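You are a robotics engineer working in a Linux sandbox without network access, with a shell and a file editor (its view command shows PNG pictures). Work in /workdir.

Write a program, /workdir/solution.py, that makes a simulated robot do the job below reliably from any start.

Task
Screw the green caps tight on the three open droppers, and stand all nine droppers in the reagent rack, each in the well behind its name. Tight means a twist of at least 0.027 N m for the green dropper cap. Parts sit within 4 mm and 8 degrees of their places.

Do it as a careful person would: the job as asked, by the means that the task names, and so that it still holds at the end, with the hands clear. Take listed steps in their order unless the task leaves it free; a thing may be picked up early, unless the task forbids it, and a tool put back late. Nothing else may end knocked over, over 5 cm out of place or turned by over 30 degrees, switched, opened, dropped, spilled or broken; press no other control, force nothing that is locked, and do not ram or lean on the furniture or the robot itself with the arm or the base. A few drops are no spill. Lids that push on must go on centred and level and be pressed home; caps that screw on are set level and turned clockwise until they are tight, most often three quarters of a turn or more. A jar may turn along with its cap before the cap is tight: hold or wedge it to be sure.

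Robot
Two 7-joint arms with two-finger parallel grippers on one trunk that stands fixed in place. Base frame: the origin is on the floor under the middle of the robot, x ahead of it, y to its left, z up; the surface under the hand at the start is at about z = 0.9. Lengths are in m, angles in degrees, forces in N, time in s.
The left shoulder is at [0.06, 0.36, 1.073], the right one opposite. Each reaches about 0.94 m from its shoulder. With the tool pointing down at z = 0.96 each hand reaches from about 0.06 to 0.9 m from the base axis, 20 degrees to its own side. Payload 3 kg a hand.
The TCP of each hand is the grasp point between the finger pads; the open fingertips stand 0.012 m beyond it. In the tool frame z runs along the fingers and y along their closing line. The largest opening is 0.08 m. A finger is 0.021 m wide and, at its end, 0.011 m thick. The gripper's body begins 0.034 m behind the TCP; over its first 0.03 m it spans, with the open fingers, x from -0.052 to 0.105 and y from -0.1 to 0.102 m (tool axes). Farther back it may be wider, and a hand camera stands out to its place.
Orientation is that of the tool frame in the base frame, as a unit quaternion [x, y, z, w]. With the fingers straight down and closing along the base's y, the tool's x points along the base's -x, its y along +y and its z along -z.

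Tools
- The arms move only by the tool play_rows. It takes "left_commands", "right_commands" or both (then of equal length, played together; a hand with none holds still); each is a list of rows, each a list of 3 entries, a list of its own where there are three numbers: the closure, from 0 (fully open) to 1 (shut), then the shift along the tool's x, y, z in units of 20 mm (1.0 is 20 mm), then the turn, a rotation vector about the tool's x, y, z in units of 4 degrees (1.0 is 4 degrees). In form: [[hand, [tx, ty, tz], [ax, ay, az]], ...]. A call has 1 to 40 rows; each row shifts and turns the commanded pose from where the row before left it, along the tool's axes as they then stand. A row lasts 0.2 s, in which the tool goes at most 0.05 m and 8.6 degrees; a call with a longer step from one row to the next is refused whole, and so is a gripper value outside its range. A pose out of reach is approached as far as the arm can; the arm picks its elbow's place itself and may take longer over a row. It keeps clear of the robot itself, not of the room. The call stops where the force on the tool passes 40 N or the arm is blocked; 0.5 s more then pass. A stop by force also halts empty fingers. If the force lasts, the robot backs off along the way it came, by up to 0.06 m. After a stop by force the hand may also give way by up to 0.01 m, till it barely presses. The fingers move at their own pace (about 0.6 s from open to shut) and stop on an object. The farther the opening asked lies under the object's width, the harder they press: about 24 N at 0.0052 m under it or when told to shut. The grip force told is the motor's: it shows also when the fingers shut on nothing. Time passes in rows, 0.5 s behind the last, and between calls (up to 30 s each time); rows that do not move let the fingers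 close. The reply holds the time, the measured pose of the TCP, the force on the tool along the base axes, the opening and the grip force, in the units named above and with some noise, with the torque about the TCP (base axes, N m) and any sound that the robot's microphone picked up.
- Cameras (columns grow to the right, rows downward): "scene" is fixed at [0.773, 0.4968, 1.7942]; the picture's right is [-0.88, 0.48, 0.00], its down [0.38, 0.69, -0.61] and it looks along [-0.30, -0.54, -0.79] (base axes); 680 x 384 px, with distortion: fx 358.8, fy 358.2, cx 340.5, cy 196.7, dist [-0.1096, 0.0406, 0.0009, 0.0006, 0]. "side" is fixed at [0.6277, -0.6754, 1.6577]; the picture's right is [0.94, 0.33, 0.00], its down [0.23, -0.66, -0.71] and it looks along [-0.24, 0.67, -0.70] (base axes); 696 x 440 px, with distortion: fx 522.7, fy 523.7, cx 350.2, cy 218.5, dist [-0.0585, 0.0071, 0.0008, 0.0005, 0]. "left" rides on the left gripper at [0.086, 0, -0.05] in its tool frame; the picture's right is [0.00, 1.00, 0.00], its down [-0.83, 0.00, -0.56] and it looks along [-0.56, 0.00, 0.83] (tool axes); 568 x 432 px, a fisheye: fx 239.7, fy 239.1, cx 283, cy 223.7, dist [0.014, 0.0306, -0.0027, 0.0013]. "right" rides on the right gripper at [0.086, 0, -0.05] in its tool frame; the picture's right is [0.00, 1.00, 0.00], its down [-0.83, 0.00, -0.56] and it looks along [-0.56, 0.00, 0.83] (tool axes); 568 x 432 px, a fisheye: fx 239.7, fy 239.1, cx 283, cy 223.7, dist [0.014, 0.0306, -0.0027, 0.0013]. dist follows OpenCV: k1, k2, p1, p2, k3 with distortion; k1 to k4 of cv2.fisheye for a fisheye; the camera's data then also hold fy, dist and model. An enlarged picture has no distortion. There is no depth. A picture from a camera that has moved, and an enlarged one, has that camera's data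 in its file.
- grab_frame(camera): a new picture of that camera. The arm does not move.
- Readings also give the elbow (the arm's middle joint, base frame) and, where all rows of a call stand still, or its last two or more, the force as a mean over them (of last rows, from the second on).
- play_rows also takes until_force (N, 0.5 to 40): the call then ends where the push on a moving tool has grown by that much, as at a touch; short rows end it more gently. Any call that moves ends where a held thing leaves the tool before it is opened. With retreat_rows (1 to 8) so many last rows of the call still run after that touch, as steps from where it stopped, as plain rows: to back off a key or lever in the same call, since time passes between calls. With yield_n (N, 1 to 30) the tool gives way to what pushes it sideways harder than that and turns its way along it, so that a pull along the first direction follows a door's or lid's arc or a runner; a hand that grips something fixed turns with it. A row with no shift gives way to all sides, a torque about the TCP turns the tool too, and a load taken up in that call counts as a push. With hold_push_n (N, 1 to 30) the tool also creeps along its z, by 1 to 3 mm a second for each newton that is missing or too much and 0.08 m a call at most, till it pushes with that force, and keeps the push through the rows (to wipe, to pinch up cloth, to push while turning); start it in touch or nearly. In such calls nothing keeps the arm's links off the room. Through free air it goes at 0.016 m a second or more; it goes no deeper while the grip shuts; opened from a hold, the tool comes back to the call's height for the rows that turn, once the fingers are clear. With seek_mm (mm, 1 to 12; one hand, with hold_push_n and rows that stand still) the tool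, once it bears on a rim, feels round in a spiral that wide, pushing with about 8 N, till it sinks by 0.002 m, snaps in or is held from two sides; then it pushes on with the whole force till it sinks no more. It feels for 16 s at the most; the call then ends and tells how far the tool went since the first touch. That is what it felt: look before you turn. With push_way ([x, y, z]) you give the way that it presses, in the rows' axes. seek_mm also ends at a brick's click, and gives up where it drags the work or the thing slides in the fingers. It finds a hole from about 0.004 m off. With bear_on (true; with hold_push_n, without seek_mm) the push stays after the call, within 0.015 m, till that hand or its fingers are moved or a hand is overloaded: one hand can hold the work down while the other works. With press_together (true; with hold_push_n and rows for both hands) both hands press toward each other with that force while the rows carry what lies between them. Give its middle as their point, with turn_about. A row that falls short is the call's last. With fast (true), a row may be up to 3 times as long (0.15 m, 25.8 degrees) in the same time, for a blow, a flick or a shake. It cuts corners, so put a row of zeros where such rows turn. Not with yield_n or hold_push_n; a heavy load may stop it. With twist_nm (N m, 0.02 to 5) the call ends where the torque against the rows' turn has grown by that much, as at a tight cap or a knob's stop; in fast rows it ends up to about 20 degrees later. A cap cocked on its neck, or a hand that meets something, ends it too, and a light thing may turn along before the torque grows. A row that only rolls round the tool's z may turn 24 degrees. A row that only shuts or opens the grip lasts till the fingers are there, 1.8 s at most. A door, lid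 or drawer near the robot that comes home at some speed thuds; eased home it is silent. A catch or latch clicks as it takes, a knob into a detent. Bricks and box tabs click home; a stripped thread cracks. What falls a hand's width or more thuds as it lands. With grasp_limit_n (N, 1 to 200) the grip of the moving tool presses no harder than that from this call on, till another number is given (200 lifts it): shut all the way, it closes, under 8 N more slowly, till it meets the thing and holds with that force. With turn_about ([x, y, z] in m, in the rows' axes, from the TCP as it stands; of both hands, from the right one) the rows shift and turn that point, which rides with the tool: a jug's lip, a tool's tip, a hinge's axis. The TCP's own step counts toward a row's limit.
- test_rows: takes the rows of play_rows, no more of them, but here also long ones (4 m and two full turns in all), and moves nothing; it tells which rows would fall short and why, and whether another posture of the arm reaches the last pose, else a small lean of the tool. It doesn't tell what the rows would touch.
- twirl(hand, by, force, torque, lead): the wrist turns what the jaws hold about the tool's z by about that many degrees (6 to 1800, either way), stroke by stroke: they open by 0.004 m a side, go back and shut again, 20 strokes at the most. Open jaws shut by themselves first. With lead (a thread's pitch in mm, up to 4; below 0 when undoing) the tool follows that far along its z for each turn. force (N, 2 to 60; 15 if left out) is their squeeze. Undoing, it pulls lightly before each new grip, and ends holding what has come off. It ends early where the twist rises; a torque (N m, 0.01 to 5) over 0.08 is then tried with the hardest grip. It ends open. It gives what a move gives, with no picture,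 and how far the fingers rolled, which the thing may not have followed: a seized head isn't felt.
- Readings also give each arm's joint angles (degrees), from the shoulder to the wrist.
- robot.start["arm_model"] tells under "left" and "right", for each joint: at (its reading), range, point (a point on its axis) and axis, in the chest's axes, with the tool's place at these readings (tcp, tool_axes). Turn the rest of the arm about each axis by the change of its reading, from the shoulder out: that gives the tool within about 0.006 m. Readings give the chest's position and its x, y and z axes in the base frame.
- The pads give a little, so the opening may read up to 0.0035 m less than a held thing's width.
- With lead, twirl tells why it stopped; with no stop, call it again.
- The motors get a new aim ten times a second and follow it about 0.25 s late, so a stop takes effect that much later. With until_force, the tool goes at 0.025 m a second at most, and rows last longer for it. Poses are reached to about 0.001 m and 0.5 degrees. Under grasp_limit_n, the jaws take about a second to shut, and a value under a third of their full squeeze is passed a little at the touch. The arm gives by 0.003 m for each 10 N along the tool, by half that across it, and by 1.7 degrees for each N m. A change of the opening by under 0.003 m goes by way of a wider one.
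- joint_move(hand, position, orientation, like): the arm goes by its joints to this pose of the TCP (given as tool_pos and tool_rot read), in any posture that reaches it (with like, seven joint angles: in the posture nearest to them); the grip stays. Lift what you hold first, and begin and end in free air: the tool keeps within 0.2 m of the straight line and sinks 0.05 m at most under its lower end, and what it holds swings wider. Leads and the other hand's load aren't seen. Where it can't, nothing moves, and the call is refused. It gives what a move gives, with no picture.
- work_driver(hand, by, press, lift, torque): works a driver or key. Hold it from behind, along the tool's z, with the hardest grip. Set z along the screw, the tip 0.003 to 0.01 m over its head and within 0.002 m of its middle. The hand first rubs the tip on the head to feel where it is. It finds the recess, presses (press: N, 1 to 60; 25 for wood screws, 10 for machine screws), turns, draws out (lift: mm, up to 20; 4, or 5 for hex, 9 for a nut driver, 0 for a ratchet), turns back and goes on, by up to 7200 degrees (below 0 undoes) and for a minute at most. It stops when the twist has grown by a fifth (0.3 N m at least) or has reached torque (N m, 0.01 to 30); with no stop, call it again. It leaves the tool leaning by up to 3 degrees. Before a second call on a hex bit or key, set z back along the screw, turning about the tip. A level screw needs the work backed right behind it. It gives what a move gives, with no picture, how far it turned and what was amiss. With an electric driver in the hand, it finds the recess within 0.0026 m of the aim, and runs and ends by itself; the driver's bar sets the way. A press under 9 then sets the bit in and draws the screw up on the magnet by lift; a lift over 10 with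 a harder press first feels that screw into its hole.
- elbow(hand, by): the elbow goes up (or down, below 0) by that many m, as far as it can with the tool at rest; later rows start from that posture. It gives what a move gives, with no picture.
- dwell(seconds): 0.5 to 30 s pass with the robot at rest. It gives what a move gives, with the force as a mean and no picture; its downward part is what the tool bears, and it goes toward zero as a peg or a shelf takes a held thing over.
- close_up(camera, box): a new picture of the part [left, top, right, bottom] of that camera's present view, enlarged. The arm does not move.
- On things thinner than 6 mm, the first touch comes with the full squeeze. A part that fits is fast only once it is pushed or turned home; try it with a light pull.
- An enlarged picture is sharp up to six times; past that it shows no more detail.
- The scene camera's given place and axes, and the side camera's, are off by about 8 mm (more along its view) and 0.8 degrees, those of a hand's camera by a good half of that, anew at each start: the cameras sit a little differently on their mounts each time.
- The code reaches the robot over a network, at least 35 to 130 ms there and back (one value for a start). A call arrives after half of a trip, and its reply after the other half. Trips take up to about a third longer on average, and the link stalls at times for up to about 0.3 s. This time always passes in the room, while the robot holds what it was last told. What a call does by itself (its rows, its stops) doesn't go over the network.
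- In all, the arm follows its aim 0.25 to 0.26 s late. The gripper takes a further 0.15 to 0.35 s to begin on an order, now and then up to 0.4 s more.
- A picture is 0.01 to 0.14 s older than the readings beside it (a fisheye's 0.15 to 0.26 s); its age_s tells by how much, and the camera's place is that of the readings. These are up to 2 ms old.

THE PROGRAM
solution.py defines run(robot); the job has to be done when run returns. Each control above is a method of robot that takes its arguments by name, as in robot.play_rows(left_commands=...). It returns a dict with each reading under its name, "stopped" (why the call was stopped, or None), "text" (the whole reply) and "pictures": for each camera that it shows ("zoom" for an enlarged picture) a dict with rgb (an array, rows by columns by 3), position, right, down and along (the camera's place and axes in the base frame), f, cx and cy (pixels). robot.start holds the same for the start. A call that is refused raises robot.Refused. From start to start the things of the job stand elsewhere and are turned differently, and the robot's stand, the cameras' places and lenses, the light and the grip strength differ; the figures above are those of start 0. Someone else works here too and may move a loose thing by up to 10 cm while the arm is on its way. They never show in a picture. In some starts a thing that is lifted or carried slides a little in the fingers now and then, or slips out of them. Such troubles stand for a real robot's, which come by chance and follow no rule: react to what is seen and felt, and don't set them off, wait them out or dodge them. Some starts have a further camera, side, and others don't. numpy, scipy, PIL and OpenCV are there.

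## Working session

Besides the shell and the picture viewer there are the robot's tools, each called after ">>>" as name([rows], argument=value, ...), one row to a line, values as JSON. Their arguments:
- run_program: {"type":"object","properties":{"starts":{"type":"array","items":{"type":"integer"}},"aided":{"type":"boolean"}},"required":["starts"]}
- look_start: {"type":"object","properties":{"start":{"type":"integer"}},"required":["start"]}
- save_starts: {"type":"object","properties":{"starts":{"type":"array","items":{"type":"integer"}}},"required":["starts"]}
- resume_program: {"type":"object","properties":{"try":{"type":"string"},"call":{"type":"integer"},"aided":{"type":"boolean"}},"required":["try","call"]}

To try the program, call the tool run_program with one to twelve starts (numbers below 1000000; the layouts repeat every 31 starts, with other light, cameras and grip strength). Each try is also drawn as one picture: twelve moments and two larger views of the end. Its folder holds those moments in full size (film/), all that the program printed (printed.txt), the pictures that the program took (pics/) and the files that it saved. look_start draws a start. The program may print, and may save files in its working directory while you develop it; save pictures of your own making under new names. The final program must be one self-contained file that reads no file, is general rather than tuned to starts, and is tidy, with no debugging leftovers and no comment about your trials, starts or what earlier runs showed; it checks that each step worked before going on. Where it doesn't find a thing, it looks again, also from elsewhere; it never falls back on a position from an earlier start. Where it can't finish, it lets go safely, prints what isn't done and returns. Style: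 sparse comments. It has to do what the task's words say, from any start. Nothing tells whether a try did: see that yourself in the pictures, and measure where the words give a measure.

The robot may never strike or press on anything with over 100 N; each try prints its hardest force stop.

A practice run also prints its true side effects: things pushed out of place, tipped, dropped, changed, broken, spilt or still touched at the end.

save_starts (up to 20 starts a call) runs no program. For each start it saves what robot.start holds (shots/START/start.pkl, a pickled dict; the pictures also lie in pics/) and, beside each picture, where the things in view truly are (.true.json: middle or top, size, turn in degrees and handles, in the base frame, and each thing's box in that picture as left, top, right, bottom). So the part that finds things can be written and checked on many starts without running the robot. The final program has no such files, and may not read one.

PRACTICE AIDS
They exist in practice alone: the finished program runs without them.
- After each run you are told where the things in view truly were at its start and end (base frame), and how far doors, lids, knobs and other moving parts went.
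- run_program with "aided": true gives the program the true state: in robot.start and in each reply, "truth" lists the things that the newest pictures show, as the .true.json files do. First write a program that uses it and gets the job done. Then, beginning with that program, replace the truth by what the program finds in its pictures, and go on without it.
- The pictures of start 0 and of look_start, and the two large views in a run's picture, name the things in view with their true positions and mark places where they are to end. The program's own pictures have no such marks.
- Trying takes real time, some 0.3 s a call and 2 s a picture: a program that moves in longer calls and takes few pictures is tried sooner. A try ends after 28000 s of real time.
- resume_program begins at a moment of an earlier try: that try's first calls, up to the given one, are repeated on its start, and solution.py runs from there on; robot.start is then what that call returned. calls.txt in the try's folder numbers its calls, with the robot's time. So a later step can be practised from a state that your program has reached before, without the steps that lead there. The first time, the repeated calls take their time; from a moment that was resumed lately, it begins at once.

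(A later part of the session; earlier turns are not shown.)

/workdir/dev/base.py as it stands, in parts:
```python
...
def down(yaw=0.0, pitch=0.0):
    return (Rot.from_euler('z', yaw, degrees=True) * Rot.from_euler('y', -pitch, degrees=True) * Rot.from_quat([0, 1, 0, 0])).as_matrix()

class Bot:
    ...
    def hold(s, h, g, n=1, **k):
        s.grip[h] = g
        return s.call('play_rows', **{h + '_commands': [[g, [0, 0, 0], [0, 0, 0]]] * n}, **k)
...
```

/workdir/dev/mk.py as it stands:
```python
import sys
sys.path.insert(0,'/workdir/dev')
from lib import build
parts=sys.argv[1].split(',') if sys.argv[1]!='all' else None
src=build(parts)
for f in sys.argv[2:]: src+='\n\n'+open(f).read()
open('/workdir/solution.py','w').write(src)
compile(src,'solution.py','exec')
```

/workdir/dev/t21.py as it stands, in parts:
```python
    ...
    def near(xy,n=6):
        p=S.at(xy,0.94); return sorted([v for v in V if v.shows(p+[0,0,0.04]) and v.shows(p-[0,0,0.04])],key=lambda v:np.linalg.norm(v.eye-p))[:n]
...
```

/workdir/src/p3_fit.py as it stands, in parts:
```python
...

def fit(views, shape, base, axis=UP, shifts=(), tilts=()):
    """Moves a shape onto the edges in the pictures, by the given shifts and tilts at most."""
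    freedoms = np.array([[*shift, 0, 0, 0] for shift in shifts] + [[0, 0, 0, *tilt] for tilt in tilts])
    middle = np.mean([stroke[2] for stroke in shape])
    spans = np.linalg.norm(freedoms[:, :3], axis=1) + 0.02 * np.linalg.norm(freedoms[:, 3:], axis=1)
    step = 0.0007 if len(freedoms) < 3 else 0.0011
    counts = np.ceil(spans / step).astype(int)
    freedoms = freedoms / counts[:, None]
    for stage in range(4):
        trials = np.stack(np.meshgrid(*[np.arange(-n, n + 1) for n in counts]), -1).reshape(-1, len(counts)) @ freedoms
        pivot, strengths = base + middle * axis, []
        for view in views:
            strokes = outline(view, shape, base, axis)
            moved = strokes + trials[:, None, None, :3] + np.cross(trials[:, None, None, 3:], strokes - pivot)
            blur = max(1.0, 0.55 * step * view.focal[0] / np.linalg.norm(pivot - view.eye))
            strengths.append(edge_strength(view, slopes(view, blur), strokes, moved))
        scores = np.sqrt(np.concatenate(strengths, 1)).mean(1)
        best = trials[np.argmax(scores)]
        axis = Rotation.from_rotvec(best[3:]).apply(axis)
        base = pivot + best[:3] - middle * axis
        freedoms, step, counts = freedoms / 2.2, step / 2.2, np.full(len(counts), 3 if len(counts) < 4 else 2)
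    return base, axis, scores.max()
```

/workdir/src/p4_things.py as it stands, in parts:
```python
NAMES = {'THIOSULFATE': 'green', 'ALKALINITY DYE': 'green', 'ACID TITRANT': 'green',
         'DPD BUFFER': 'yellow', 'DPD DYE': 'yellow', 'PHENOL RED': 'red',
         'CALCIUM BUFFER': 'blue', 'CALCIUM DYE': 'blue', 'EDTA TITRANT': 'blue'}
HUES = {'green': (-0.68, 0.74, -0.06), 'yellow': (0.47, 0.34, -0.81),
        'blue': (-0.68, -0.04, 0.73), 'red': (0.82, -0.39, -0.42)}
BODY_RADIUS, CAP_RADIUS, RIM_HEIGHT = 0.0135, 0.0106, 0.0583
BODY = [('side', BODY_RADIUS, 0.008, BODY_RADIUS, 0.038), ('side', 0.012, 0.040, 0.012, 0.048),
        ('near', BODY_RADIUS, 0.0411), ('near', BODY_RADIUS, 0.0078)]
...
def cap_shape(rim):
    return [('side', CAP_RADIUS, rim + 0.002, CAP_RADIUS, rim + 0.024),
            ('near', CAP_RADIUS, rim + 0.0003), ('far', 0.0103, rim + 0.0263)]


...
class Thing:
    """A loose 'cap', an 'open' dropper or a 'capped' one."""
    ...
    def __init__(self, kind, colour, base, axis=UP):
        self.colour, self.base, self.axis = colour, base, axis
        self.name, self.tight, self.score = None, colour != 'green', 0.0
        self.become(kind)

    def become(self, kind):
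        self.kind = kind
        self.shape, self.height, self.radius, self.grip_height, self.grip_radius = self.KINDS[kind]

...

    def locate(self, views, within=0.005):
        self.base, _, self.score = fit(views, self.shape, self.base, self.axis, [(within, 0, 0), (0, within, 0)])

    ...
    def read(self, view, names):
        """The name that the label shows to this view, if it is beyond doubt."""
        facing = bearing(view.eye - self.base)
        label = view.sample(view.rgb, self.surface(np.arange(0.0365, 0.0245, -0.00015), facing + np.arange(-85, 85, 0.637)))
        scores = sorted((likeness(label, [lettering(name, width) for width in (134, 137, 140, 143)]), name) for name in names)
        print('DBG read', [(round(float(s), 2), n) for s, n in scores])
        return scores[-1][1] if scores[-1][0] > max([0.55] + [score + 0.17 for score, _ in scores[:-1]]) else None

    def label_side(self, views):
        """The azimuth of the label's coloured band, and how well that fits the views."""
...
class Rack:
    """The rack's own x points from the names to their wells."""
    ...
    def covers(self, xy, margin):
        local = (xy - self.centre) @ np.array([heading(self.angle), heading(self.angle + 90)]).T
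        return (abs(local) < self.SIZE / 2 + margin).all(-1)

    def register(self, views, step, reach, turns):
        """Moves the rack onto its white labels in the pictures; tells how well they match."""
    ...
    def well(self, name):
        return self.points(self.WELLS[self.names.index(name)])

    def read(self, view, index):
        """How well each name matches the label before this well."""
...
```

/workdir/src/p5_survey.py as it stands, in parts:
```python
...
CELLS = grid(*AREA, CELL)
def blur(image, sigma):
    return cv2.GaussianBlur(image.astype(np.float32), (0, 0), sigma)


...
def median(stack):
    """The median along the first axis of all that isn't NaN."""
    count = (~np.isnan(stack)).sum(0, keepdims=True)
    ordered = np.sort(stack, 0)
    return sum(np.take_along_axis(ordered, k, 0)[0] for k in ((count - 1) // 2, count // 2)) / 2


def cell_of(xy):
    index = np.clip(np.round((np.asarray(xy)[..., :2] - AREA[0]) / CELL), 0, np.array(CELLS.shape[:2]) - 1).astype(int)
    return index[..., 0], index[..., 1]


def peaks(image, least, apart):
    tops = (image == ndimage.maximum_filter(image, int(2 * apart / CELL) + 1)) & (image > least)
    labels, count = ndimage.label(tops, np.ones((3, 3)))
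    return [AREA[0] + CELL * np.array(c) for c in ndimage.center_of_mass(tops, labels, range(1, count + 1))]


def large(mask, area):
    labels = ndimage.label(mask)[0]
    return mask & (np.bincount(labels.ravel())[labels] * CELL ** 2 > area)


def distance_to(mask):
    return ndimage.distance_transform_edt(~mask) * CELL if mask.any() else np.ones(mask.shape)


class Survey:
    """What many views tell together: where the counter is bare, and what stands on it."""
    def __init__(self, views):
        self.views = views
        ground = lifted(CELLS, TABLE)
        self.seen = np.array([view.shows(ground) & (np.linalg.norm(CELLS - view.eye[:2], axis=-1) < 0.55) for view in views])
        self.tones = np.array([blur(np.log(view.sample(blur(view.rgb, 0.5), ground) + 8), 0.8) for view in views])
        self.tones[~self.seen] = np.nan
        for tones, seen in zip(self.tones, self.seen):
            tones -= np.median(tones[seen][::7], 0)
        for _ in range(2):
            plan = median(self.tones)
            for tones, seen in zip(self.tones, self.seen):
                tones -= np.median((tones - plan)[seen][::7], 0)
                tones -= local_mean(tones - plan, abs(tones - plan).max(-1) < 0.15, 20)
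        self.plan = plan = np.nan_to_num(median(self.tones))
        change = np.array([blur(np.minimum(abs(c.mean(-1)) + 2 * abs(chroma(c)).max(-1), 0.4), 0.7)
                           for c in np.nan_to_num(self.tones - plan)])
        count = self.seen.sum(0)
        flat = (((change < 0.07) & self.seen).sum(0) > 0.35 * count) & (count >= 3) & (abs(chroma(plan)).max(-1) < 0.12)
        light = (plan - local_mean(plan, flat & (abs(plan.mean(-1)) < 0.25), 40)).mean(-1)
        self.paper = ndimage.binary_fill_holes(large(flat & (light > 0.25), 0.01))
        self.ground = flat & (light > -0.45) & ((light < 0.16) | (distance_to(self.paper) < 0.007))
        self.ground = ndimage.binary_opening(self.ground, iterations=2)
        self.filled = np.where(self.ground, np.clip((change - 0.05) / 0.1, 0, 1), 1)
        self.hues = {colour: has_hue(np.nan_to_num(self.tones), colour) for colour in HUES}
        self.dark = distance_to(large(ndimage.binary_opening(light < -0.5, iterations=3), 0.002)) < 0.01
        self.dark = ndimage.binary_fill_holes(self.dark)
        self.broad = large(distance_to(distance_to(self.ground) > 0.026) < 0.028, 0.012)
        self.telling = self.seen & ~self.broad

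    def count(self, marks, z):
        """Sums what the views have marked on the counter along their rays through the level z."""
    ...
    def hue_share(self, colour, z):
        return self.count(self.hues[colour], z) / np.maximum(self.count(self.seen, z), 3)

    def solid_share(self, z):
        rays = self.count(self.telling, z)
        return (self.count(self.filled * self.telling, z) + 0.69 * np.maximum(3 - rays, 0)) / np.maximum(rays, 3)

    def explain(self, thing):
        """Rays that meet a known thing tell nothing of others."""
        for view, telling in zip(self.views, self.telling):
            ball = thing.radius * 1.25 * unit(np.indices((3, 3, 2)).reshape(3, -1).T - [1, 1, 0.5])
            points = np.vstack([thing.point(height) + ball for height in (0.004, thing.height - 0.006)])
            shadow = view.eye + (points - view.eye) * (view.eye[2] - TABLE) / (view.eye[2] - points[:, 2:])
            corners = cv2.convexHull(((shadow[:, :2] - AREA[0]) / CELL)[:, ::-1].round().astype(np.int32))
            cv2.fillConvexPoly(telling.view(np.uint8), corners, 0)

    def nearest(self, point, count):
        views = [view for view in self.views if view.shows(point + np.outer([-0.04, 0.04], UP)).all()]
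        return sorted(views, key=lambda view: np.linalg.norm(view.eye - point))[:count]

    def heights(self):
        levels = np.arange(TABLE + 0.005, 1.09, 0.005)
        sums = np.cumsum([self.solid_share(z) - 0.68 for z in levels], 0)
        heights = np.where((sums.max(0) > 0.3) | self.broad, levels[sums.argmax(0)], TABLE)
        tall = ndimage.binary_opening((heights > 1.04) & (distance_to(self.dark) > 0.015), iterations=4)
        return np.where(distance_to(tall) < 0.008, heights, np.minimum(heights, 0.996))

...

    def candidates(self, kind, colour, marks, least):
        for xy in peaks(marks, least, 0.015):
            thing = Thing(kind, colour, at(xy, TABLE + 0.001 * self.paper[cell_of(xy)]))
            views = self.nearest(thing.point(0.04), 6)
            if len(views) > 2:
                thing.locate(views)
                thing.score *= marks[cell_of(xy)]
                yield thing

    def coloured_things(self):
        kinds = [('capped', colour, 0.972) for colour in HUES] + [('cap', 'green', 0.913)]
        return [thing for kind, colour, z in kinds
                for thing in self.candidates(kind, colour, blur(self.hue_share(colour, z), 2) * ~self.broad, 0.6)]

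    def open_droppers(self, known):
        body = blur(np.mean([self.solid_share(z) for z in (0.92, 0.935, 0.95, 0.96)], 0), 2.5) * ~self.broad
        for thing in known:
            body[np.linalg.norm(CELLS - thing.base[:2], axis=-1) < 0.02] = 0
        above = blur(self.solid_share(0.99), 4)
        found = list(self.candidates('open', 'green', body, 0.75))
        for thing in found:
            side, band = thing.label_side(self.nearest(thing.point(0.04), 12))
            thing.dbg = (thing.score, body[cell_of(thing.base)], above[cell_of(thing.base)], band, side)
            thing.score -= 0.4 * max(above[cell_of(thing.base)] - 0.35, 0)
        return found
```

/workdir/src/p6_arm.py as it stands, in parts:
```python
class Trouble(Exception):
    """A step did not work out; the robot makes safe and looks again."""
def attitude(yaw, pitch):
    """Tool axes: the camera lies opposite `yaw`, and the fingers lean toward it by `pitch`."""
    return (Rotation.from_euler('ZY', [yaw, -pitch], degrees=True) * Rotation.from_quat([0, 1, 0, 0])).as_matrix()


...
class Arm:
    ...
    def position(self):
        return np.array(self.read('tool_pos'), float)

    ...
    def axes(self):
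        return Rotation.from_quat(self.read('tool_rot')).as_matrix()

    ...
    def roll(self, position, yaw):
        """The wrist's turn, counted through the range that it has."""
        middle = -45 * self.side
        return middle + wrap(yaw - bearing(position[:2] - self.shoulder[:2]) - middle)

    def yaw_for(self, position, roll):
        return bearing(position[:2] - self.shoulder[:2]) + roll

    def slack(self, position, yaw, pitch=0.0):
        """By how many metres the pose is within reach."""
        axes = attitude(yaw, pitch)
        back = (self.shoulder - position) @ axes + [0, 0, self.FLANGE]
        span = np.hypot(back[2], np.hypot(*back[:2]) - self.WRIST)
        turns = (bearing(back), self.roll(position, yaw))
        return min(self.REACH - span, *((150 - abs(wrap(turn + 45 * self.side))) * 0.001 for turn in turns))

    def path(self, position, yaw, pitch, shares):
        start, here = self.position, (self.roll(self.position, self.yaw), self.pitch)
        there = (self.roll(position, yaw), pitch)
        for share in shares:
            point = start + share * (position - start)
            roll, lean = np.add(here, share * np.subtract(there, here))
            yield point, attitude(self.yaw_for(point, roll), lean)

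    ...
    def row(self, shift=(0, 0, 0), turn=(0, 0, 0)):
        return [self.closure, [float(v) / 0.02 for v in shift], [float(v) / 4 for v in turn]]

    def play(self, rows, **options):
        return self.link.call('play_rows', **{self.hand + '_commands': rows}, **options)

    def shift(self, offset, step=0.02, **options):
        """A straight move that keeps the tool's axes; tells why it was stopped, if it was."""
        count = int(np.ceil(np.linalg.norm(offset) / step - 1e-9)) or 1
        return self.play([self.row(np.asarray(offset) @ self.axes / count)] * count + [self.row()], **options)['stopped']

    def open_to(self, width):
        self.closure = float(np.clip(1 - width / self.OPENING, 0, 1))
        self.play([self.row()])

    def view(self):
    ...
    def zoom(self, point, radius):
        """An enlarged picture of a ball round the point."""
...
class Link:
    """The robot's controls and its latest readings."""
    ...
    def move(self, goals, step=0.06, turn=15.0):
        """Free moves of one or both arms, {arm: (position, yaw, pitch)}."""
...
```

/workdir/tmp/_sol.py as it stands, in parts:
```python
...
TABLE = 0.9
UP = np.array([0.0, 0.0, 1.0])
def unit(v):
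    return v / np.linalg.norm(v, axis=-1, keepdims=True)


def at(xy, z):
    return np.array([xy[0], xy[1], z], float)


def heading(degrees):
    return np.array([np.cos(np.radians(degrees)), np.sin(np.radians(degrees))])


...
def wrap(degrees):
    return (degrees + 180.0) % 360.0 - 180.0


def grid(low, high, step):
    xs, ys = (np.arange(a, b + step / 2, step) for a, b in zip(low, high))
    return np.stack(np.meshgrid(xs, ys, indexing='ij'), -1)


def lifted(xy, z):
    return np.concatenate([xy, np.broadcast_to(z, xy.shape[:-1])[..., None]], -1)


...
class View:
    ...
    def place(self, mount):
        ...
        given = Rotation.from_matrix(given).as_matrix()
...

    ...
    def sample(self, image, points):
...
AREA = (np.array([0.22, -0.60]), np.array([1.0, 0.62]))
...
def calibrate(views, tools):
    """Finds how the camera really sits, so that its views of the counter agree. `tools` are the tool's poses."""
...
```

```bash
cd /workdir; python3 - <<'E'
s=open('src/p5_survey.py').read()
a=s.index("    def candidates(self")
s=s[:a]+'''    def candidates(self, kind, colour, marks, least):
        for xy in peaks(marks, least, 0.015):
            thing = Thing(kind, colour, at(xy, TABLE + 0.001 * self.paper[cell_of(xy)]))
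            views = self.nearest(thing.point(0.04), 6)
            if len(views) > 2:
                thing.locate(views)
                thing.score *= marks[cell_of(xy)]
                yield thing

    def coloured(self, kind, colour, wanted):
        marks = blur(self.hue_share(colour, 0.913 if kind == 'cap' else 0.972), 2) * ~self.broad
        found = sorted(self.candidates(kind, colour, marks, 0.6), key=lambda thing: -thing.score)
        return [thing for thing in found if thing.score > 0.4][:max(wanted, 0)]

    def open_droppers(self, wanted):
        body = blur(np.mean([self.solid_share(z) for z in (0.92, 0.935, 0.95, 0.96)], 0), 2.5)
        above = blur(self.solid_share(0.99), 4)
        found = list(self.candidates('open', 'green', body * ~(self.broad | self.dark | self.taken), 0.75)) if wanted > 0 else []
        for thing in found:
            around = body[cell_of(thing.base[:2] + 0.026 * heading(np.arange(0, 360, 10)).T)]
            band = thing.label_side(self.nearest(thing.point(0.04), 12))[1]
            thing.dbg = (thing.score, above[cell_of(thing.base)], band, np.median(around))
            thing.score += (2 * min(band, 0.05) - 0.4 * max(above[cell_of(thing.base)] - 0.4, 0)
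                            - 0.5 * max(np.median(around) - 0.5, 0))
        self.dbg = sorted(found, key=lambda thing: -thing.score)
        return sorted((thing for thing in found if thing.score > 0.35), key=lambda thing: -thing.score)[:wanted]

    def hole_depth(self, well):
        """How much darker than the rack's top a well looks; nothing like it when a dropper stands there."""
        circle = lifted(heading(np.arange(0, 360, 15)).T, 0.0)
        depths = [np.log(np.median(view.sample(view.rgb[..., 2].copy(), well + 0.0175 * circle)) + 8.0)
                  - np.log(np.percentile(view.sample(view.rgb.max(-1), well + 0.009 * circle), 80) + 8.0)
                  for view in self.nearest(well, 4)]
        return np.median(depths) if depths else 0.0

    def things(self, racked):
        """The caps and droppers on the counter, given the names of those in the rack."""
        wanted = {colour: sum(NAMES[name] == colour for name in NAMES if name not in racked) for colour in HUES}
        found = [thing for colour in HUES for thing in self.coloured('capped', colour, wanted[colour])]
        uncapped = wanted['green'] - sum(thing.colour == 'green' for thing in found)
        found += self.coloured('cap', 'green', uncapped)
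        for thing in found:
            self.explain(thing)
        for thing in self.open_droppers(uncapped):
            self.explain(thing)
            found.append(thing)
        for thing in found:
            thing.side = thing.label_side(self.nearest(thing.point(0.04), 12))[0]
        return found
'''
s=s.replace("""        self.telling = self.seen & ~self.broad
""","""        self.telling = self.seen & ~self.broad
        self.taken = np.zeros_like(self.broad)
""")
s=s.replace('''tell nothing of others."""
''','''tell nothing of others."""
        self.taken |= thing.distance(CELLS) < 0.02
''')
s=s.replace("""        tall = ndimage.binary_opening((heights > 1.04) & (distance_to(self.dark) > 0.015), iterations=4)
""","""        heights[self.taken] = TABLE
        # What is dark, or off the counter's near edge, stops the rays without being tall.
        tall = (heights > 1.04) & (distance_to(self.dark) > 0.015) & (CELLS[..., 0] > AREA[0][0] + 0.13)
        tall = ndimage.binary_opening(tall, iterations=4)
""")
open('src/p5_survey.py','w').write(s)
s=open('src/p4_things.py').read()
s=s.replace("""        self.name, self.tight, self.score = None, colour != 'green', 0.0
""","""        self.name, self.side, self.tight, self.score = None, 0.0, colour != 'green', 0.0
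""")
s=s.replace("""    def locate(self""",'''    def distance(self, xy):
        """From its axis, as seen from above."""
        span = self.height * self.axis[:2]
        share = np.clip((xy - self.base[:2]) @ span / (span @ span + 1e-9), 0, 1)
        return np.linalg.norm(xy - self.base[:2] - share[..., None] * span, axis=-1)

    def locate(self''')
open('src/p4_things.py','w').write(s)

s=open('src/p3_fit.py').read()
s=s.replace("def fit(views, shape, base, axis=UP, shifts=(), tilts=()):","def fit(views, shape, base, axis, shifts, tilts=(), middle=0.0):")
s=s.replace('''by the given shifts and tilts at most."""''','''by these shifts and these tilts about the height `middle` at most."""''')
s=s.replace("""    middle = np.mean([stroke[2] for stroke in shape])
""","""    lever = 0.7 * max(abs(stroke[2] - middle) for stroke in shape)
""").replace("+ 0.02 * np.linalg","+ lever * np.linalg")
open('src/p3_fit.py','w').write(s)

s=open('src/p6_arm.py').read()
s=s.replace("""    def open_to(self, width):
        self.closure = float(np.clip(1 - width / self.OPENING, 0, 1))
        self.play([self.row()])
""",'''    def settle(self, position, yaw, pitch, tolerance=0.001):
        """Trims the pose till it is as asked."""
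        for _ in range(6):
            miss = np.linalg.norm(position - self.position)
            skew = np.hypot(wrap(yaw - self.yaw), np.degrees(Rotation.from_matrix(self.axes.T @ attitude(self.yaw, pitch)).magnitude()))
            if miss < tolerance and skew < 1.0:
                return
            count = int(max(miss / 0.01, skew / 5)) + 1
            rows = self.rows(self.path(position, yaw, pitch, np.arange(1, count + 1) / count))
            if self.play(rows + [self.row()] * 2)['stopped']:
                break
        print('DBG settle', tolerance, (position - self.position).round(4), round(skew, 2))
        if np.linalg.norm(position - self.position) > tolerance + 0.002:
            raise Trouble(f'the {self.hand} hand does not reach its place')

    def lower(self, z, step=0.005, force=3.0):
        """Goes straight down to z; tells whether it met something on the way."""
        return self.position[2] > z and bool(self.shift(UP * (z - self.position[2]), step, until_force=force))

    def open_to(self, width):
        self.closure = float(np.clip(1 - width / self.OPENING, 0, 1))
        self.play([self.row()])
''')
s=s.replace("count = int(np.ceil(np.linalg.norm(offset) / step - 1e-9)) or 1","count = int(np.clip(np.ceil(np.linalg.norm(offset) / step), 1, 39))")
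open('src/p6_arm.py','w').write(s)
E
cat > src/p7_room.py <<'E'


def gripper_points(opening):
    """Points that fill the gripper, in the tool's axes."""
    half = opening / 2
    boxes = [((-0.0105, half, -0.008), (0.0105, half + 0.015, 0.011)),
             ((-0.0105, half, -0.02), (0.0105, half + 0.021, -0.008)),
             ((-0.0105, half, -0.034), (0.0105, half + 0.026, -0.02)),
             ((-0.021, 0, -0.05), (0.021, 0.103, -0.034)), ((-0.028, 0, -0.10), (0.028, 0.103, -0.05)),
             ((-0.053, 0, -0.10), (-0.03, 0.016, -0.046)), ((0.074, 0, -0.10), (0.111, 0.025, -0.05)),
             ((0.03, 0, -0.10), (0.074, 0.025, -0.075)), ((-0.045, 0, -0.17), (0.045, 0.045, -0.10))]
    points = np.vstack([np.stack(np.meshgrid(*[np.linspace(a, b, int((b - a) / 0.012) + 2) for a, b in zip(*box)]), -1)
                        .reshape(-1, 3) for box in boxes])
    return np.vstack([points, points * [1, -1, 1]])


class Room:
    """What stands where, and where a hand fits in between."""

    def __init__(self, survey, rack, things):
        self.rack, self.things = rack, things
        self.clutter = survey.heights()
        self.clutter[rack.covers(CELLS, 0.025)] = TABLE
        self.clutter[rack.covers(CELLS, 0.002)] = Rack.TOP
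        self.bare = (survey.ground & ~survey.paper) | survey.taken & (distance_to(survey.paper) > 0.03)
        self.bare = ~large(~self.bare, 0.0004) & (self.clutter == TABLE)

    def heights(self, without=()):
        heights = self.clutter.copy()
        for thing in self.things:
            if thing not in without:
                top = thing.point(thing.height)[2] + (0 if thing.standing else thing.radius)
                heights = np.where(thing.distance(CELLS) < thing.radius + 0.001, np.maximum(heights, top), heights)
        return heights

    def clearance(self, centre, without):
        """A function that tells how far points near the centre are from all obstacles."""
        step, reach = 0.003, 0.2
        cells = grid(centre[:2] - reach, centre[:2] + reach, step)
        solid = self.heights(without)[cell_of(cells)][..., None] > np.arange(TABLE + step / 2, 1.14, step)
        field = (ndimage.distance_transform_edt(~solid) - ndimage.distance_transform_edt(solid)) * step - step / 2
        origin = at(cells[0, 0], TABLE + step / 2)
        return lambda points: ndimage.map_coordinates(field, ((points - origin) / step).T, order=1, mode='nearest')

    def safe_height(self, start, end, hang, without=()):
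        """The TCP's height at which the hand, and what hangs below it, pass over everything on the way."""
        span = end[:2] - start[:2]
        share = np.clip((CELLS - start[:2]) @ span / (span @ span + 1e-9), 0, 1)
        distance, heights = np.linalg.norm(CELLS - start[:2] - share[..., None] * span, axis=-1), self.heights(without)
        return max(heights[distance < 0.06].max() + hang + 0.016, heights[distance < 0.125].max() - 0.015)

    def poses(self, arms, point, opening, hang, without, pitches=(0,), least=0.003):
        """The ways (arm, yaw, pitch, clearance) in which a hand can come down to the point and rise again."""
        clearance, cloud = self.clearance(point, without), gripper_points(opening)
        top = at(point, max(self.safe_height(point, point, hang, without), 0.99 + hang))
        found = []
        for arm in arms:
            for yaw in np.arange(-180, 180, 7.5):
                for pitch in pitches:
                    if min(arm.slack(point, yaw, pitch), arm.slack(top, yaw, pitch)) > 0.006:
                        points = point + cloud @ attitude(yaw, pitch).T
                        room = min(clearance(points).min(), points[:, 2].min() - TABLE + 0.008)
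                        if room > least:
                            found.append((arm, yaw, pitch, room))
        return found

    def free_cells(self, gap, without):
        """Bare counter that keeps the gap from all else, and on which a hand can turn."""
        heights = self.heights(without)
        return (distance_to(~self.bare) > 0.03) & (distance_to(heights > Rack.TOP - 0.01) > gap) & (distance_to(heights > 1.0) > 0.125)
E
cat > src/p8_job.py <<'E'


# Where the left hand looks from (x, y, yaw, pitch); the right one's poses are mirrored.
LOOKOUTS = [((0.44, 0.08, 0, 0), (0.44, 0.36, 0, 0)), ((0.46, 0.38, 10, 0), (0.44, 0.08, 0, 0)),
            ((0.64, 0.42, 30, 0), (0.62, 0.08, 70, 10)), ((0.62, 0.08, 70, 0), (0.62, 0.38, 60, 0)),
            ((0.68, 0.08, -10, 0), (0.68, 0.36, -10, 0)), ((0.68, 0.36, -90, 0), (0.68, 0.08, -90, 0)),
            ((0.76, 0.32, -170, -10), (0.74, 0.06, -170, -15)), ((0.74, 0.06, -170, -15), (0.76, 0.32, -170, -10)),
            ((0.54, 0.18, -140, 0), (0.54, 0.28, -140, 0))]
LOOKOUT_HEIGHT = 1.17
PITCHES = (0, -10, -20, -30, -40, 10, 20, 30)
WORKPLACE = np.array([0.40, 0.16])
WELL_FLOOR = 0.904
FINGERS = 0.012


class Hands:
    """Looking, picking up and putting down."""

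    def __init__(self, robot):
        self.link = Link(robot)
        self.arms = self.link.arms
        self.room = self.active = self.held = None
        self.calibrated = False

    def look_around(self, variant):
        """Pictures from all over the counter; each variant takes them from somewhat other places."""
        views, tools = {arm: [] for arm in self.arms}, {arm: [] for arm in self.arms}
        shift, turn = (0.025 * heading(120 * variant) - [0.015, 0], 12 * (-1) ** variant) if variant else (0, 0)
        for arm in self.arms:
            self.rise(arm, LOOKOUT_HEIGHT)
        if self.active:
            self.park(self.active)
        for pair in LOOKOUTS:
            self.link.move({arm: (at(np.add((x, y), shift) * [1, arm.side], LOOKOUT_HEIGHT), (yaw + turn) * arm.side, pitch)
                            for arm, (x, y, yaw, pitch) in zip(self.arms, pair)})
            for arm in self.arms:
                views[arm].append(arm.view())
                tools[arm].append((arm.position, arm.axes))
        self.link.move({arm: self.parking(arm) for arm in self.arms})
        if not self.calibrated:
            for arm in self.arms:
                mount = calibrate(views[arm], tools[arm])
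                if mount is None:
                    raise Trouble(f'the {arm.hand} camera could not be calibrated')
                arm.mount = mount
            self.calibrated = True
        return Survey([view for arm in self.arms for view in views[arm]])

    @staticmethod
    def parking(arm):
        return np.array([0.36, 0.56 * arm.side, 1.24]), 0, 0

    def park(self, arm):
        self.rise(arm, 1.13)
        self.link.move({arm: self.parking(arm)})
        self.active = None

    def rise(self, arm, z):
        """Goes up to z; what is out of reach up there is made up by coming nearer."""
        if arm.position[2] < z - 0.004:
            goal = at(arm.position, z)
            goal[:2] += min(arm.slack(goal, arm.yaw, arm.pitch), 0) * unit((goal - arm.shoulder)[:2]) * (z > 1.12)
            self.link.move({arm: (goal, arm.yaw, arm.pitch)}, step=0.03)

    def hover(self, arm, point, yaw, pitch=0.0):
        """Brings the hand over the point, as low as is safe."""
        if self.active not in (None, arm):
            self.park(self.active)
        self.active = arm
        hang = max(FINGERS, arm.position[2] - self.carried(arm).base[2]) if self.held else FINGERS
        low = max(self.room.safe_height(point, point, hang, [self.held]), point[2])
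        way = max(self.room.safe_height(arm.position, point, hang, [self.held]), low)
        self.rise(arm, way)
        self.link.move({arm: (at(point, way), yaw, pitch)}, step=0.04 if self.held else 0.06)
        if way > low + 0.01:
            self.link.move({arm: (at(point, low), yaw, pitch)}, step=0.03)

    def carried(self, arm):
        """The held thing, brought up to date with the hand's pose."""
        thing = self.held
        offset, axis, side = self.hold
        thing.base, thing.axis, thing.side = arm.position + arm.axes @ offset, arm.axes @ axis, side + arm.yaw
        return thing

    def note_hold(self, arm, thing):
        self.held = thing
        self.hold = (thing.base - arm.position) @ arm.axes, thing.axis @ arm.axes, thing.side - arm.yaw

    def check_grip(self, arm, thing):
        if not -0.005 < arm.width - 2 * thing.grip_radius < 0.005:
            raise Trouble(f'the {thing} is not in the fingers')

    def inspect(self, arm, thing, earlier=()):
        """Finds a thing on the counter again, from close by."""
        view = arm.zoom(thing.point(thing.height / 2), thing.height / 2 + 0.012)
        before = thing.base
        thing.locate([*earlier, view])
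        print('DBG inspect', thing, ((thing.base - before) * 1000).round(1), round(thing.score, 2), round(thing.coloured(view), 2))
        if thing.score < 0.3 or (thing.kind != 'open' and thing.coloured(view) < 0.6):
            raise Trouble(f'the {thing} is no longer there')
        return view

    def inspect_held(self, arm):
        """Finds how the held thing sits in the fingers."""
        thing = self.carried(arm)
        self.check_grip(arm, thing)
        view = arm.zoom(thing.point(thing.height / 2), thing.height / 2 + 0.014)
        closing, before = arm.axes[:, 1], thing.base
        shifts = [0.003 * np.cross(closing, thing.axis), 0.008 * thing.axis, 0.001 * closing]
        thing.base, thing.axis, thing.score = fit([view], thing.shape, thing.base, thing.axis, shifts, [0.15 * closing], thing.grip_height)
        print('DBG held', thing, ((thing.base - before) @ arm.axes * 1000).round(1), np.degrees(thing.axis @ attitude(arm.yaw, 0))[:2].round(1), round(thing.score, 2))
        self.note_hold(arm, thing)

    @staticmethod
    def opening(thing):
        return 2 * thing.grip_radius + 0.014

    def best(self, poses, liking=lambda arm, yaw, pitch: 0):
        """The roomiest pose; of equals, the most upright and the least trouble."""
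        def merit(pose):
            arm, yaw, pitch, room = pose
            return min(room, 0.012) - 0.0001 * abs(pitch) - 0.002 * bool(pitch) + 0.0005 * (arm is self.active) + liking(*pose[:3])
        return max(poses, key=merit) if poses else None

    def grasp_for(self, thing, arms, pitches=PITCHES):
        poses = self.room.poses(arms, thing.point(thing.grip_height), self.opening(thing), thing.grip_height, [thing], pitches)
        return self.best(poses, lambda arm, yaw, pitch: -4e-6 * abs(arm.roll(thing.base, yaw) - arm.roll(arm.position, arm.yaw)))

    def grasp(self, thing, pose):
        arm, yaw, pitch, room = pose
        print('DBG grasp', thing, arm.hand, yaw, pitch, round(room, 4), self.link.reading['time_s'])
        self.hover(arm, thing.point(thing.height + 0.025), yaw, pitch)
        arm.open_to(self.opening(thing))
        self.inspect(arm, thing)
        grip = thing.point(thing.grip_height)
        arm.settle(at(grip, arm.position[2]), yaw, pitch)
        for z in (grip[2] + 0.024, grip[2]):
            if arm.lower(z):
                raise Trouble(f'the hand met something over the {thing}')
            arm.settle(at(grip, z), yaw, pitch, 0.0015)
        arm.open_to(0)
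        self.check_grip(arm, thing)
        thing.base = thing.base + arm.axes[:, 1] * ((arm.position - grip) @ arm.axes[:, 1])
        self.note_hold(arm, thing)
        return arm

    def tool_for(self, arm, base, yaw):
        """The TCP's place and pitch that stand the held thing upright on `base`."""
        offset, axis, _ = self.hold
        pitch = np.degrees(np.arctan2(axis[0], -axis[2]))
        return base - attitude(yaw, pitch) @ offset, pitch

    def bring(self, arm, base, yaw):
        """Carries the held thing over the place."""
        point, pitch = self.tool_for(arm, base, yaw)
        self.hover(arm, point, yaw, pitch)
        self.inspect_held(arm)

    def align(self, arm, base, yaw, tolerance=0.001):
        """Lowers the held thing through free air till it hangs at `base`."""
        point, pitch = self.tool_for(arm, base, yaw)
        if arm.position[2] > point[2] + 0.003:
            arm.settle(at(point, arm.position[2]), yaw, pitch)
            if arm.lower(point[2]):
                raise Trouble(f'the {self.held} met something')
        arm.settle(point, yaw, pitch, tolerance)

    def yaw_at(self, arm, base, liking):
        """The best yaw for setting the held thing down there."""
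        thing = self.held
        pitch = self.tool_for(arm, base, 0)[1]
        poses = self.room.poses([arm], base + thing.grip_height * UP, self.opening(thing), thing.grip_height, [thing], [pitch], 0.0)
        if not poses:
            raise Trouble(f'there is no room to set down the {thing}')
        return self.best(poses, lambda arm, yaw, pitch: -2e-5 * abs(wrap(yaw - liking)))[1]

    def release(self, arm):
        thing = self.carried(arm)
        thing.axis = UP
        self.held = None
        arm.open_to(self.opening(thing))
        self.rise(arm, thing.point(thing.height + 0.025)[2])

    def free_spot(self, near, gap, thing):
        """The nearest bare place that both hands reach from straight above."""
        free = self.room.free_cells(gap, [thing])
        for arm in self.arms:
            distance = np.linalg.norm(CELLS - arm.shoulder[:2], axis=-1)
            free &= (distance < 0.73) & (distance > 0.32)
        if not free.any():
            raise Trouble(f'there is no free place for the {thing}')
        spots = CELLS[free]
        return at(spots[np.argmin(np.linalg.norm(spots - near[:2], axis=1))], TABLE)

    def set_down(self, arm, spot):
        thing = self.held
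        swing = wrap(arm.yaw_for(spot, 0) - arm.yaw_for(arm.position, 0))
        yaw = self.yaw_at(arm, spot, arm.yaw + swing)
        self.bring(arm, spot, yaw)
        self.align(arm, spot + 0.006 * UP, yaw)
        touched = arm.lower(arm.position[2] - 0.014, 0.001, 2.5)
        print('DBG set down', touched, self.carried(arm).base.round(4))
        if not touched:
            raise Trouble(f'the {thing} does not stand on the counter')
        self.release(arm)
        thing.base[2] = TABLE

    def relocate(self, thing, near=WORKPLACE, gap=0.07, pose=None):
        pose = pose or self.grasp_for(thing, self.arms)
        if not pose:
            raise Trouble(f'no hand gets at the {thing}')
        spot = self.free_spot(near, gap, thing)
        self.set_down(self.grasp(thing, pose), spot)


class Job(Hands):
    def __init__(self, robot):
        super().__init__(robot)
        self.rack = None
        self.racked, self.aimed = {}, set()
        self.things, self.unsure = [], False

    def survey(self, variant):
        survey = self.look_around(variant)
        rack = survey.rack()
        if rack is None:
            raise Trouble('the rack is not to be seen')
        rack.names = self.rack and self.rack.names
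        self.rack, self.racked = rack, {}
        for name in self.aimed:
            print('DBG hole', name, round(survey.hole_depth(rack.well(name)), 2))
            if survey.hole_depth(rack.well(name)) < 0.35:
                self.racked[name] = Thing('capped', NAMES[name], at(rack.well(name), WELL_FLOOR))
                survey.explain(self.racked[name])
        known, self.things = self.things, survey.things(self.racked)
        for thing in self.things:
            thing.tight = thing.colour != 'green' or not self.unsure
            for old in known:
                if (old.kind, old.colour) == (thing.kind, thing.colour) and np.linalg.norm(old.base - thing.base) < 0.004:
                    thing.name, thing.tight = old.name, old.tight
            print('DBG found', thing, round(thing.score, 2), thing.side)
        self.room = Room(survey, rack, self.things + list(self.racked.values()))
        if not rack.names:
            self.read_rack()

    def read_rack(self):
        rack = self.rack
        arm = min(self.arms, key=lambda arm: np.linalg.norm(arm.shoulder[:2] - rack.centre))
        self.hover(arm, rack.points(np.array([0.05, 0])) + 0.16 * UP, wrap(rack.angle))
        scores = np.array([rack.read(arm.zoom(rack.points(well + Rack.LABEL), 0.033), index) for index, well in enumerate(Rack.WELLS)])
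        wells, names = linear_sum_assignment(-scores)
        print('DBG rack', names, scores[wells, names].round(2), np.sort(scores)[:, -2].round(2))
        if scores[wells, names].min() < 0.4:
            raise Trouble('the names on the rack cannot be read')
        rack.names = [list(NAMES)[index] for index in names]

    def of_kind(self, kind):
        return [thing for thing in self.things if thing.kind == kind]

    def forget(self, thing):
        self.things.remove(thing)
        self.room.things.remove(thing)

    def take_cap(self, bottle):
        """Picks up a cap from straight above; one that only a leaning hand gets at is brought nearer first."""
        options = [(self.grasp_for(cap, self.arms), cap) for cap in self.of_kind('cap')]
        pose = self.best([pose for pose, _ in options if pose])
        if not pose:
            caps = self.of_kind('cap')
            in_way = min((thing for thing in self.things if thing.kind != 'cap'), key=lambda thing: min(thing.distance(cap.base[:2]) for cap in caps))
            self.relocate(in_way)
            return self.take_cap(bottle)
        cap = next(cap for option, cap in options if option is pose)
        if pose[2]:
            self.relocate(cap, bottle.base, 0.06, pose)
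            pose = self.grasp_for(cap, self.arms, [0])
            if not pose:
                raise Trouble(f'no hand gets at the {cap}')
        return self.grasp(cap, pose)

    def seat(self, arm, bottle):
        """Sets the held cap on the bottle's neck; one that lands on the neck's rim is lifted and set anew."""
        yaw = arm.yaw_for(bottle.base, -45 * arm.side + 145)
        for _ in range(3):
            self.bring(arm, bottle.point(0.097), yaw - 90)
            views = [self.inspect(arm, bottle)]
            self.bring(arm, bottle.point(0.097), yaw)
            self.inspect(arm, bottle, views)
            for miss in (0, 0.0008, -0.0008):
                self.align(arm, bottle.point(0.0715) + at(miss * heading(yaw), 0), yaw, 0.0003)
                before = self.carried(arm).base - bottle.base
                touched = arm.lower(arm.position[2] - 0.016, 0.001, 3.0)
                rim = self.carried(arm).base - bottle.base
                print('DBG seat', touched, (before * 1000).round(1), (rim * 1000).round(1), arm.read('wrist_force'))
                if touched and rim[2] < 0.0645:
                    return
                arm.shift(UP * (0.0715 - rim[2]))
        raise Trouble(f'the cap does not go onto the {bottle}')

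    def twist(self, arm, degrees, step, push):
        """Turns clockwise while pressing the bottle onto the counter; tells how far, and whether it met the tight stop."""
        start = arm.roll(arm.position, arm.yaw)
        count = min(int(degrees / step), 36)
        centre = [*self.hold[0][:2], 0.0]
        reply = arm.play([arm.row()] * 4 + [arm.row(turn=(0, 0, step))] * count, hold_push_n=push, twist_nm=0.04, turn_about=centre)
        turned = start - arm.roll(arm.position, arm.yaw)
        print('DBG twist', round(turned), reply['stopped'], arm.position.round(4), arm.read('wrist_force'), arm.read('wrist_torque'))
        return turned, bool(reply['stopped'])

    def regrip(self, arm, bottle):
        yaw = arm.yaw_for(bottle.base, -45 * arm.side + 100)
        axis = arm.position + arm.axes @ [*self.hold[0][:2], 0]
        grip = at(axis, bottle.point(bottle.grip_height)[2])
        arm.open_to(self.opening(bottle))
        self.link.move({arm: (grip, yaw, 0)})
        arm.settle(grip, yaw, 0, 0.0005)
        arm.open_to(0)
        self.check_grip(arm, bottle)
        self.hold = np.zeros(3), self.hold[1], 0

    def tighten(self, arm, bottle):
        total, stops = 0, 0
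        while total < 1100:
            left = arm.roll(arm.position, arm.yaw) + 45 * arm.side + 148
            if left < 40:
                self.regrip(arm, bottle)
                continue
            turned, stopped = self.twist(arm, left, 7 if total < 100 else 4, 13 if total < 500 else 20)
            total += max(turned, 10)
            stops = (stops if turned < 25 else 0) + 1 if stopped else 0
            if stops == 2:
                break
        arm.open_to(self.opening(bottle))
        self.rise(arm, bottle.point(bottle.height + 0.025)[2])
        view = self.inspect(arm, bottle)
        body = fit([view], BODY, bottle.base, UP, [(0.002, 0, 0), (0, 0.002, 0)])[0]
        gap = fit([view], cap_shape(RIM_HEIGHT), body, UP, [0.005 * UP, 0.001 * arm.axes[:, 1]])[0][2] - body[2]
        print('DBG tight', total, stops, round(gap * 1000, 1))
        if stops < 2:
            raise Trouble(f'the cap of the {bottle} does not get tight')
        bottle.tight = True
        self.unsure = not all(thing.tight for thing in self.of_kind('capped'))

    def cap_all(self):
        for bottle in self.of_kind('capped'):
            if not bottle.tight:
                self.clear_for_turning(bottle)
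                arm = self.grasp(bottle, self.grasp_for(bottle, self.arms, [0]))
                self.held = None
                self.tighten(arm, bottle)
        bottles = sorted(self.of_kind('open'), key=lambda thing: thing.base[0])
        for bottle in bottles:
            self.clear_for_turning(bottle)
        for bottle in bottles[:len(self.of_kind('cap'))]:
            arm = self.take_cap(bottle)
            self.seat(arm, bottle)
            self.forget(self.held)
            self.held, self.unsure, bottle.tight = None, True, False
            bottle.become('capped')
            self.tighten(arm, bottle)

    def clear_for_turning(self, bottle):
        if np.linalg.norm(self.free_spot(bottle.base, 0.055, bottle) - bottle.base) > 0.003:
            self.relocate(bottle)

    def identify(self, thing):
        """Reads the dropper's name, going round it as far as needed."""
        given = set(self.racked) | {other.name for other in self.things}
        names = [name for name in NAMES if NAMES[name] == thing.colour and name not in given]
        if len(names) == 1:
            thing.name = names[0]
        views, tried = [], []
        while not thing.name and len(views) < 5:
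            options = []
            for side in thing.side + np.arange(-180, 180, 10):
                point = at(thing.base[:2] + 0.025 * heading(side), 1.025)
                cost = abs(wrap(side - thing.side)) + sum(max(0, 90 - 3 * abs(wrap(side - old))) + 60 * (abs(wrap(side - old)) < 60) * (len(views) > 1) for old in tried)
                options += [(cost + 25 * (arm is not self.arms[1]), index, side, point) for index, arm in enumerate(self.arms)
                            if arm.slack(point + 0.02 * UP, side + 180) > 0.004]
            if not options:
                return
            _, index, side, point = min(options, key=lambda option: option[0])
            self.hover(self.arms[index], point, side + 180)
            views.append(self.inspect(self.arms[index], thing))
            tried.append(side)
            name = thing.read(views[-1], [name for name in NAMES if NAMES[name] == thing.colour])
            thing.name = name if name in names else None
            side, band = thing.label_side(views)
            print('DBG side', thing.side, tried[-1], side, round(band, 3))
            thing.side = side if band > 0.03 else thing.side + 120

    def insert(self, arm, thing):
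        rack = self.rack
        yaw = self.yaw_at(arm, at(rack.well(thing.name), WELL_FLOOR), rack.angle)
        self.bring(arm, rack.well(thing.name), yaw)
        before = rack.well(thing.name)
        score = rack.register([arm.view()], 0.0007, 0.007, np.arange(-2, 2.1, 0.5))
        print('DBG register', round(score, 2), ((rack.well(thing.name) - before) * 1000).round(1), yaw)
        if score < 0.4:
            raise Trouble('the rack is not where it was')
        self.aimed.add(thing.name)
        self.align(arm, rack.well(thing.name) + 0.005 * UP, yaw, 0.0006)
        touched = arm.lower(arm.position[2] - 0.04, 0.002, 5.0)
        print('DBG insert', touched, ((self.carried(arm).base - at(rack.well(thing.name), TABLE)) * 1000).round(1), arm.read('wrist_force'))
        if self.carried(arm).base[2] > WELL_FLOOR + 0.004:
            reply = arm.play([arm.row()] * 3, hold_push_n=6, seek_mm=4)
            print('DBG seek', reply['stopped'], ((self.carried(arm).base - at(rack.well(thing.name), TABLE)) * 1000).round(1), arm.read('wrist_force'))
        if self.carried(arm).base[2] > WELL_FLOOR + 0.012:
            raise Trouble(f'the {thing} does not go into its well')
        self.release(arm)
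        self.things.remove(thing)
        self.racked[thing.name] = thing

    def rack_all(self):
        arm = min(self.arms, key=lambda arm: np.linalg.norm(arm.shoulder[:2] - self.rack.centre))
        for thing in sorted(self.of_kind('capped'), key=lambda thing: thing.base[0]):
            if self.grasp_for(thing, [arm], [0]):
                self.identify(thing)
            pose = thing.name and self.grasp_for(thing, [arm], [0])
            if not pose:
                self.relocate(thing)
                self.identify(thing)
                pose = self.grasp_for(thing, [arm], [0])
            if not (thing.name and pose):
                raise Trouble(f'the {thing} cannot be told or taken')
            self.insert(self.grasp(thing, pose), thing)

    def make_safe(self):
        """Sets down what is held, and leaves the hands open."""
        arm = self.active
        if self.held:
            try:
                self.check_grip(arm, self.held)
                self.set_down(arm, self.free_spot(WORKPLACE, 0.07, self.held))
            except Trouble as trouble:
                print(trouble)
        self.held = None
        if arm:
            arm.open_to(0.036)

    def undone(self):
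        return [name for name in NAMES if name not in self.racked]


def run(robot):
    job = Job(robot)
    for attempt in range(4):
        try:
            job.survey(attempt)
            if not job.undone():
                print('All nine droppers stand in the rack.')
                return
            job.cap_all()
            if not job.of_kind('open'):
                job.rack_all()
        except Trouble as trouble:
            print('Trouble:', trouble)
            job.make_safe()
    print('Not done:', job.undone())
E
cat > dev/e10.py <<'E'
import json, pickle, time
def run(robot):
    job = Job(robot); truth = {}
    call = job.link.call
    def spy(name, **a):
        r = call(name, **a)
        for t in r.get('truth', []): truth[(t['name'], tuple(t['centre']))] = t
        return r
    job.link.call = spy
    t0 = time.time()
    try: job.survey(0)
    except Trouble as e: print('Trouble', e)
    json.dump(list(truth.values()), open('truth.json', 'w')); pickle.dump({a.hand: a.mount for a in job.arms}, open('mount.pkl', 'wb'))
    out = []
    for t in job.things:
        d = min((np.linalg.norm(np.array(q['centre'][:2]) - t.base[:2]), q['name']) for q in truth.values() if 'dropper' in q['name'])
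        p = job.grasp_for(t, job.arms)
        out.append(f"{t.kind[:4]}{t.colour[0]} e{d[0]*1000:.1f} s{t.score:.2f} " + (f"{p[0].hand[0]}{p[2]} r{p[3]*1000:.0f}" if p else 'NONE'))
    print(len(out), '; '.join(out), round(time.time() - t0), job.link.reading['time_s'])
E
sed -i "s/            print('DBG found'.*$//" src/p8_job.py; python3 dev/mk.py all dev/e10.py
```

```text
(no output)
```

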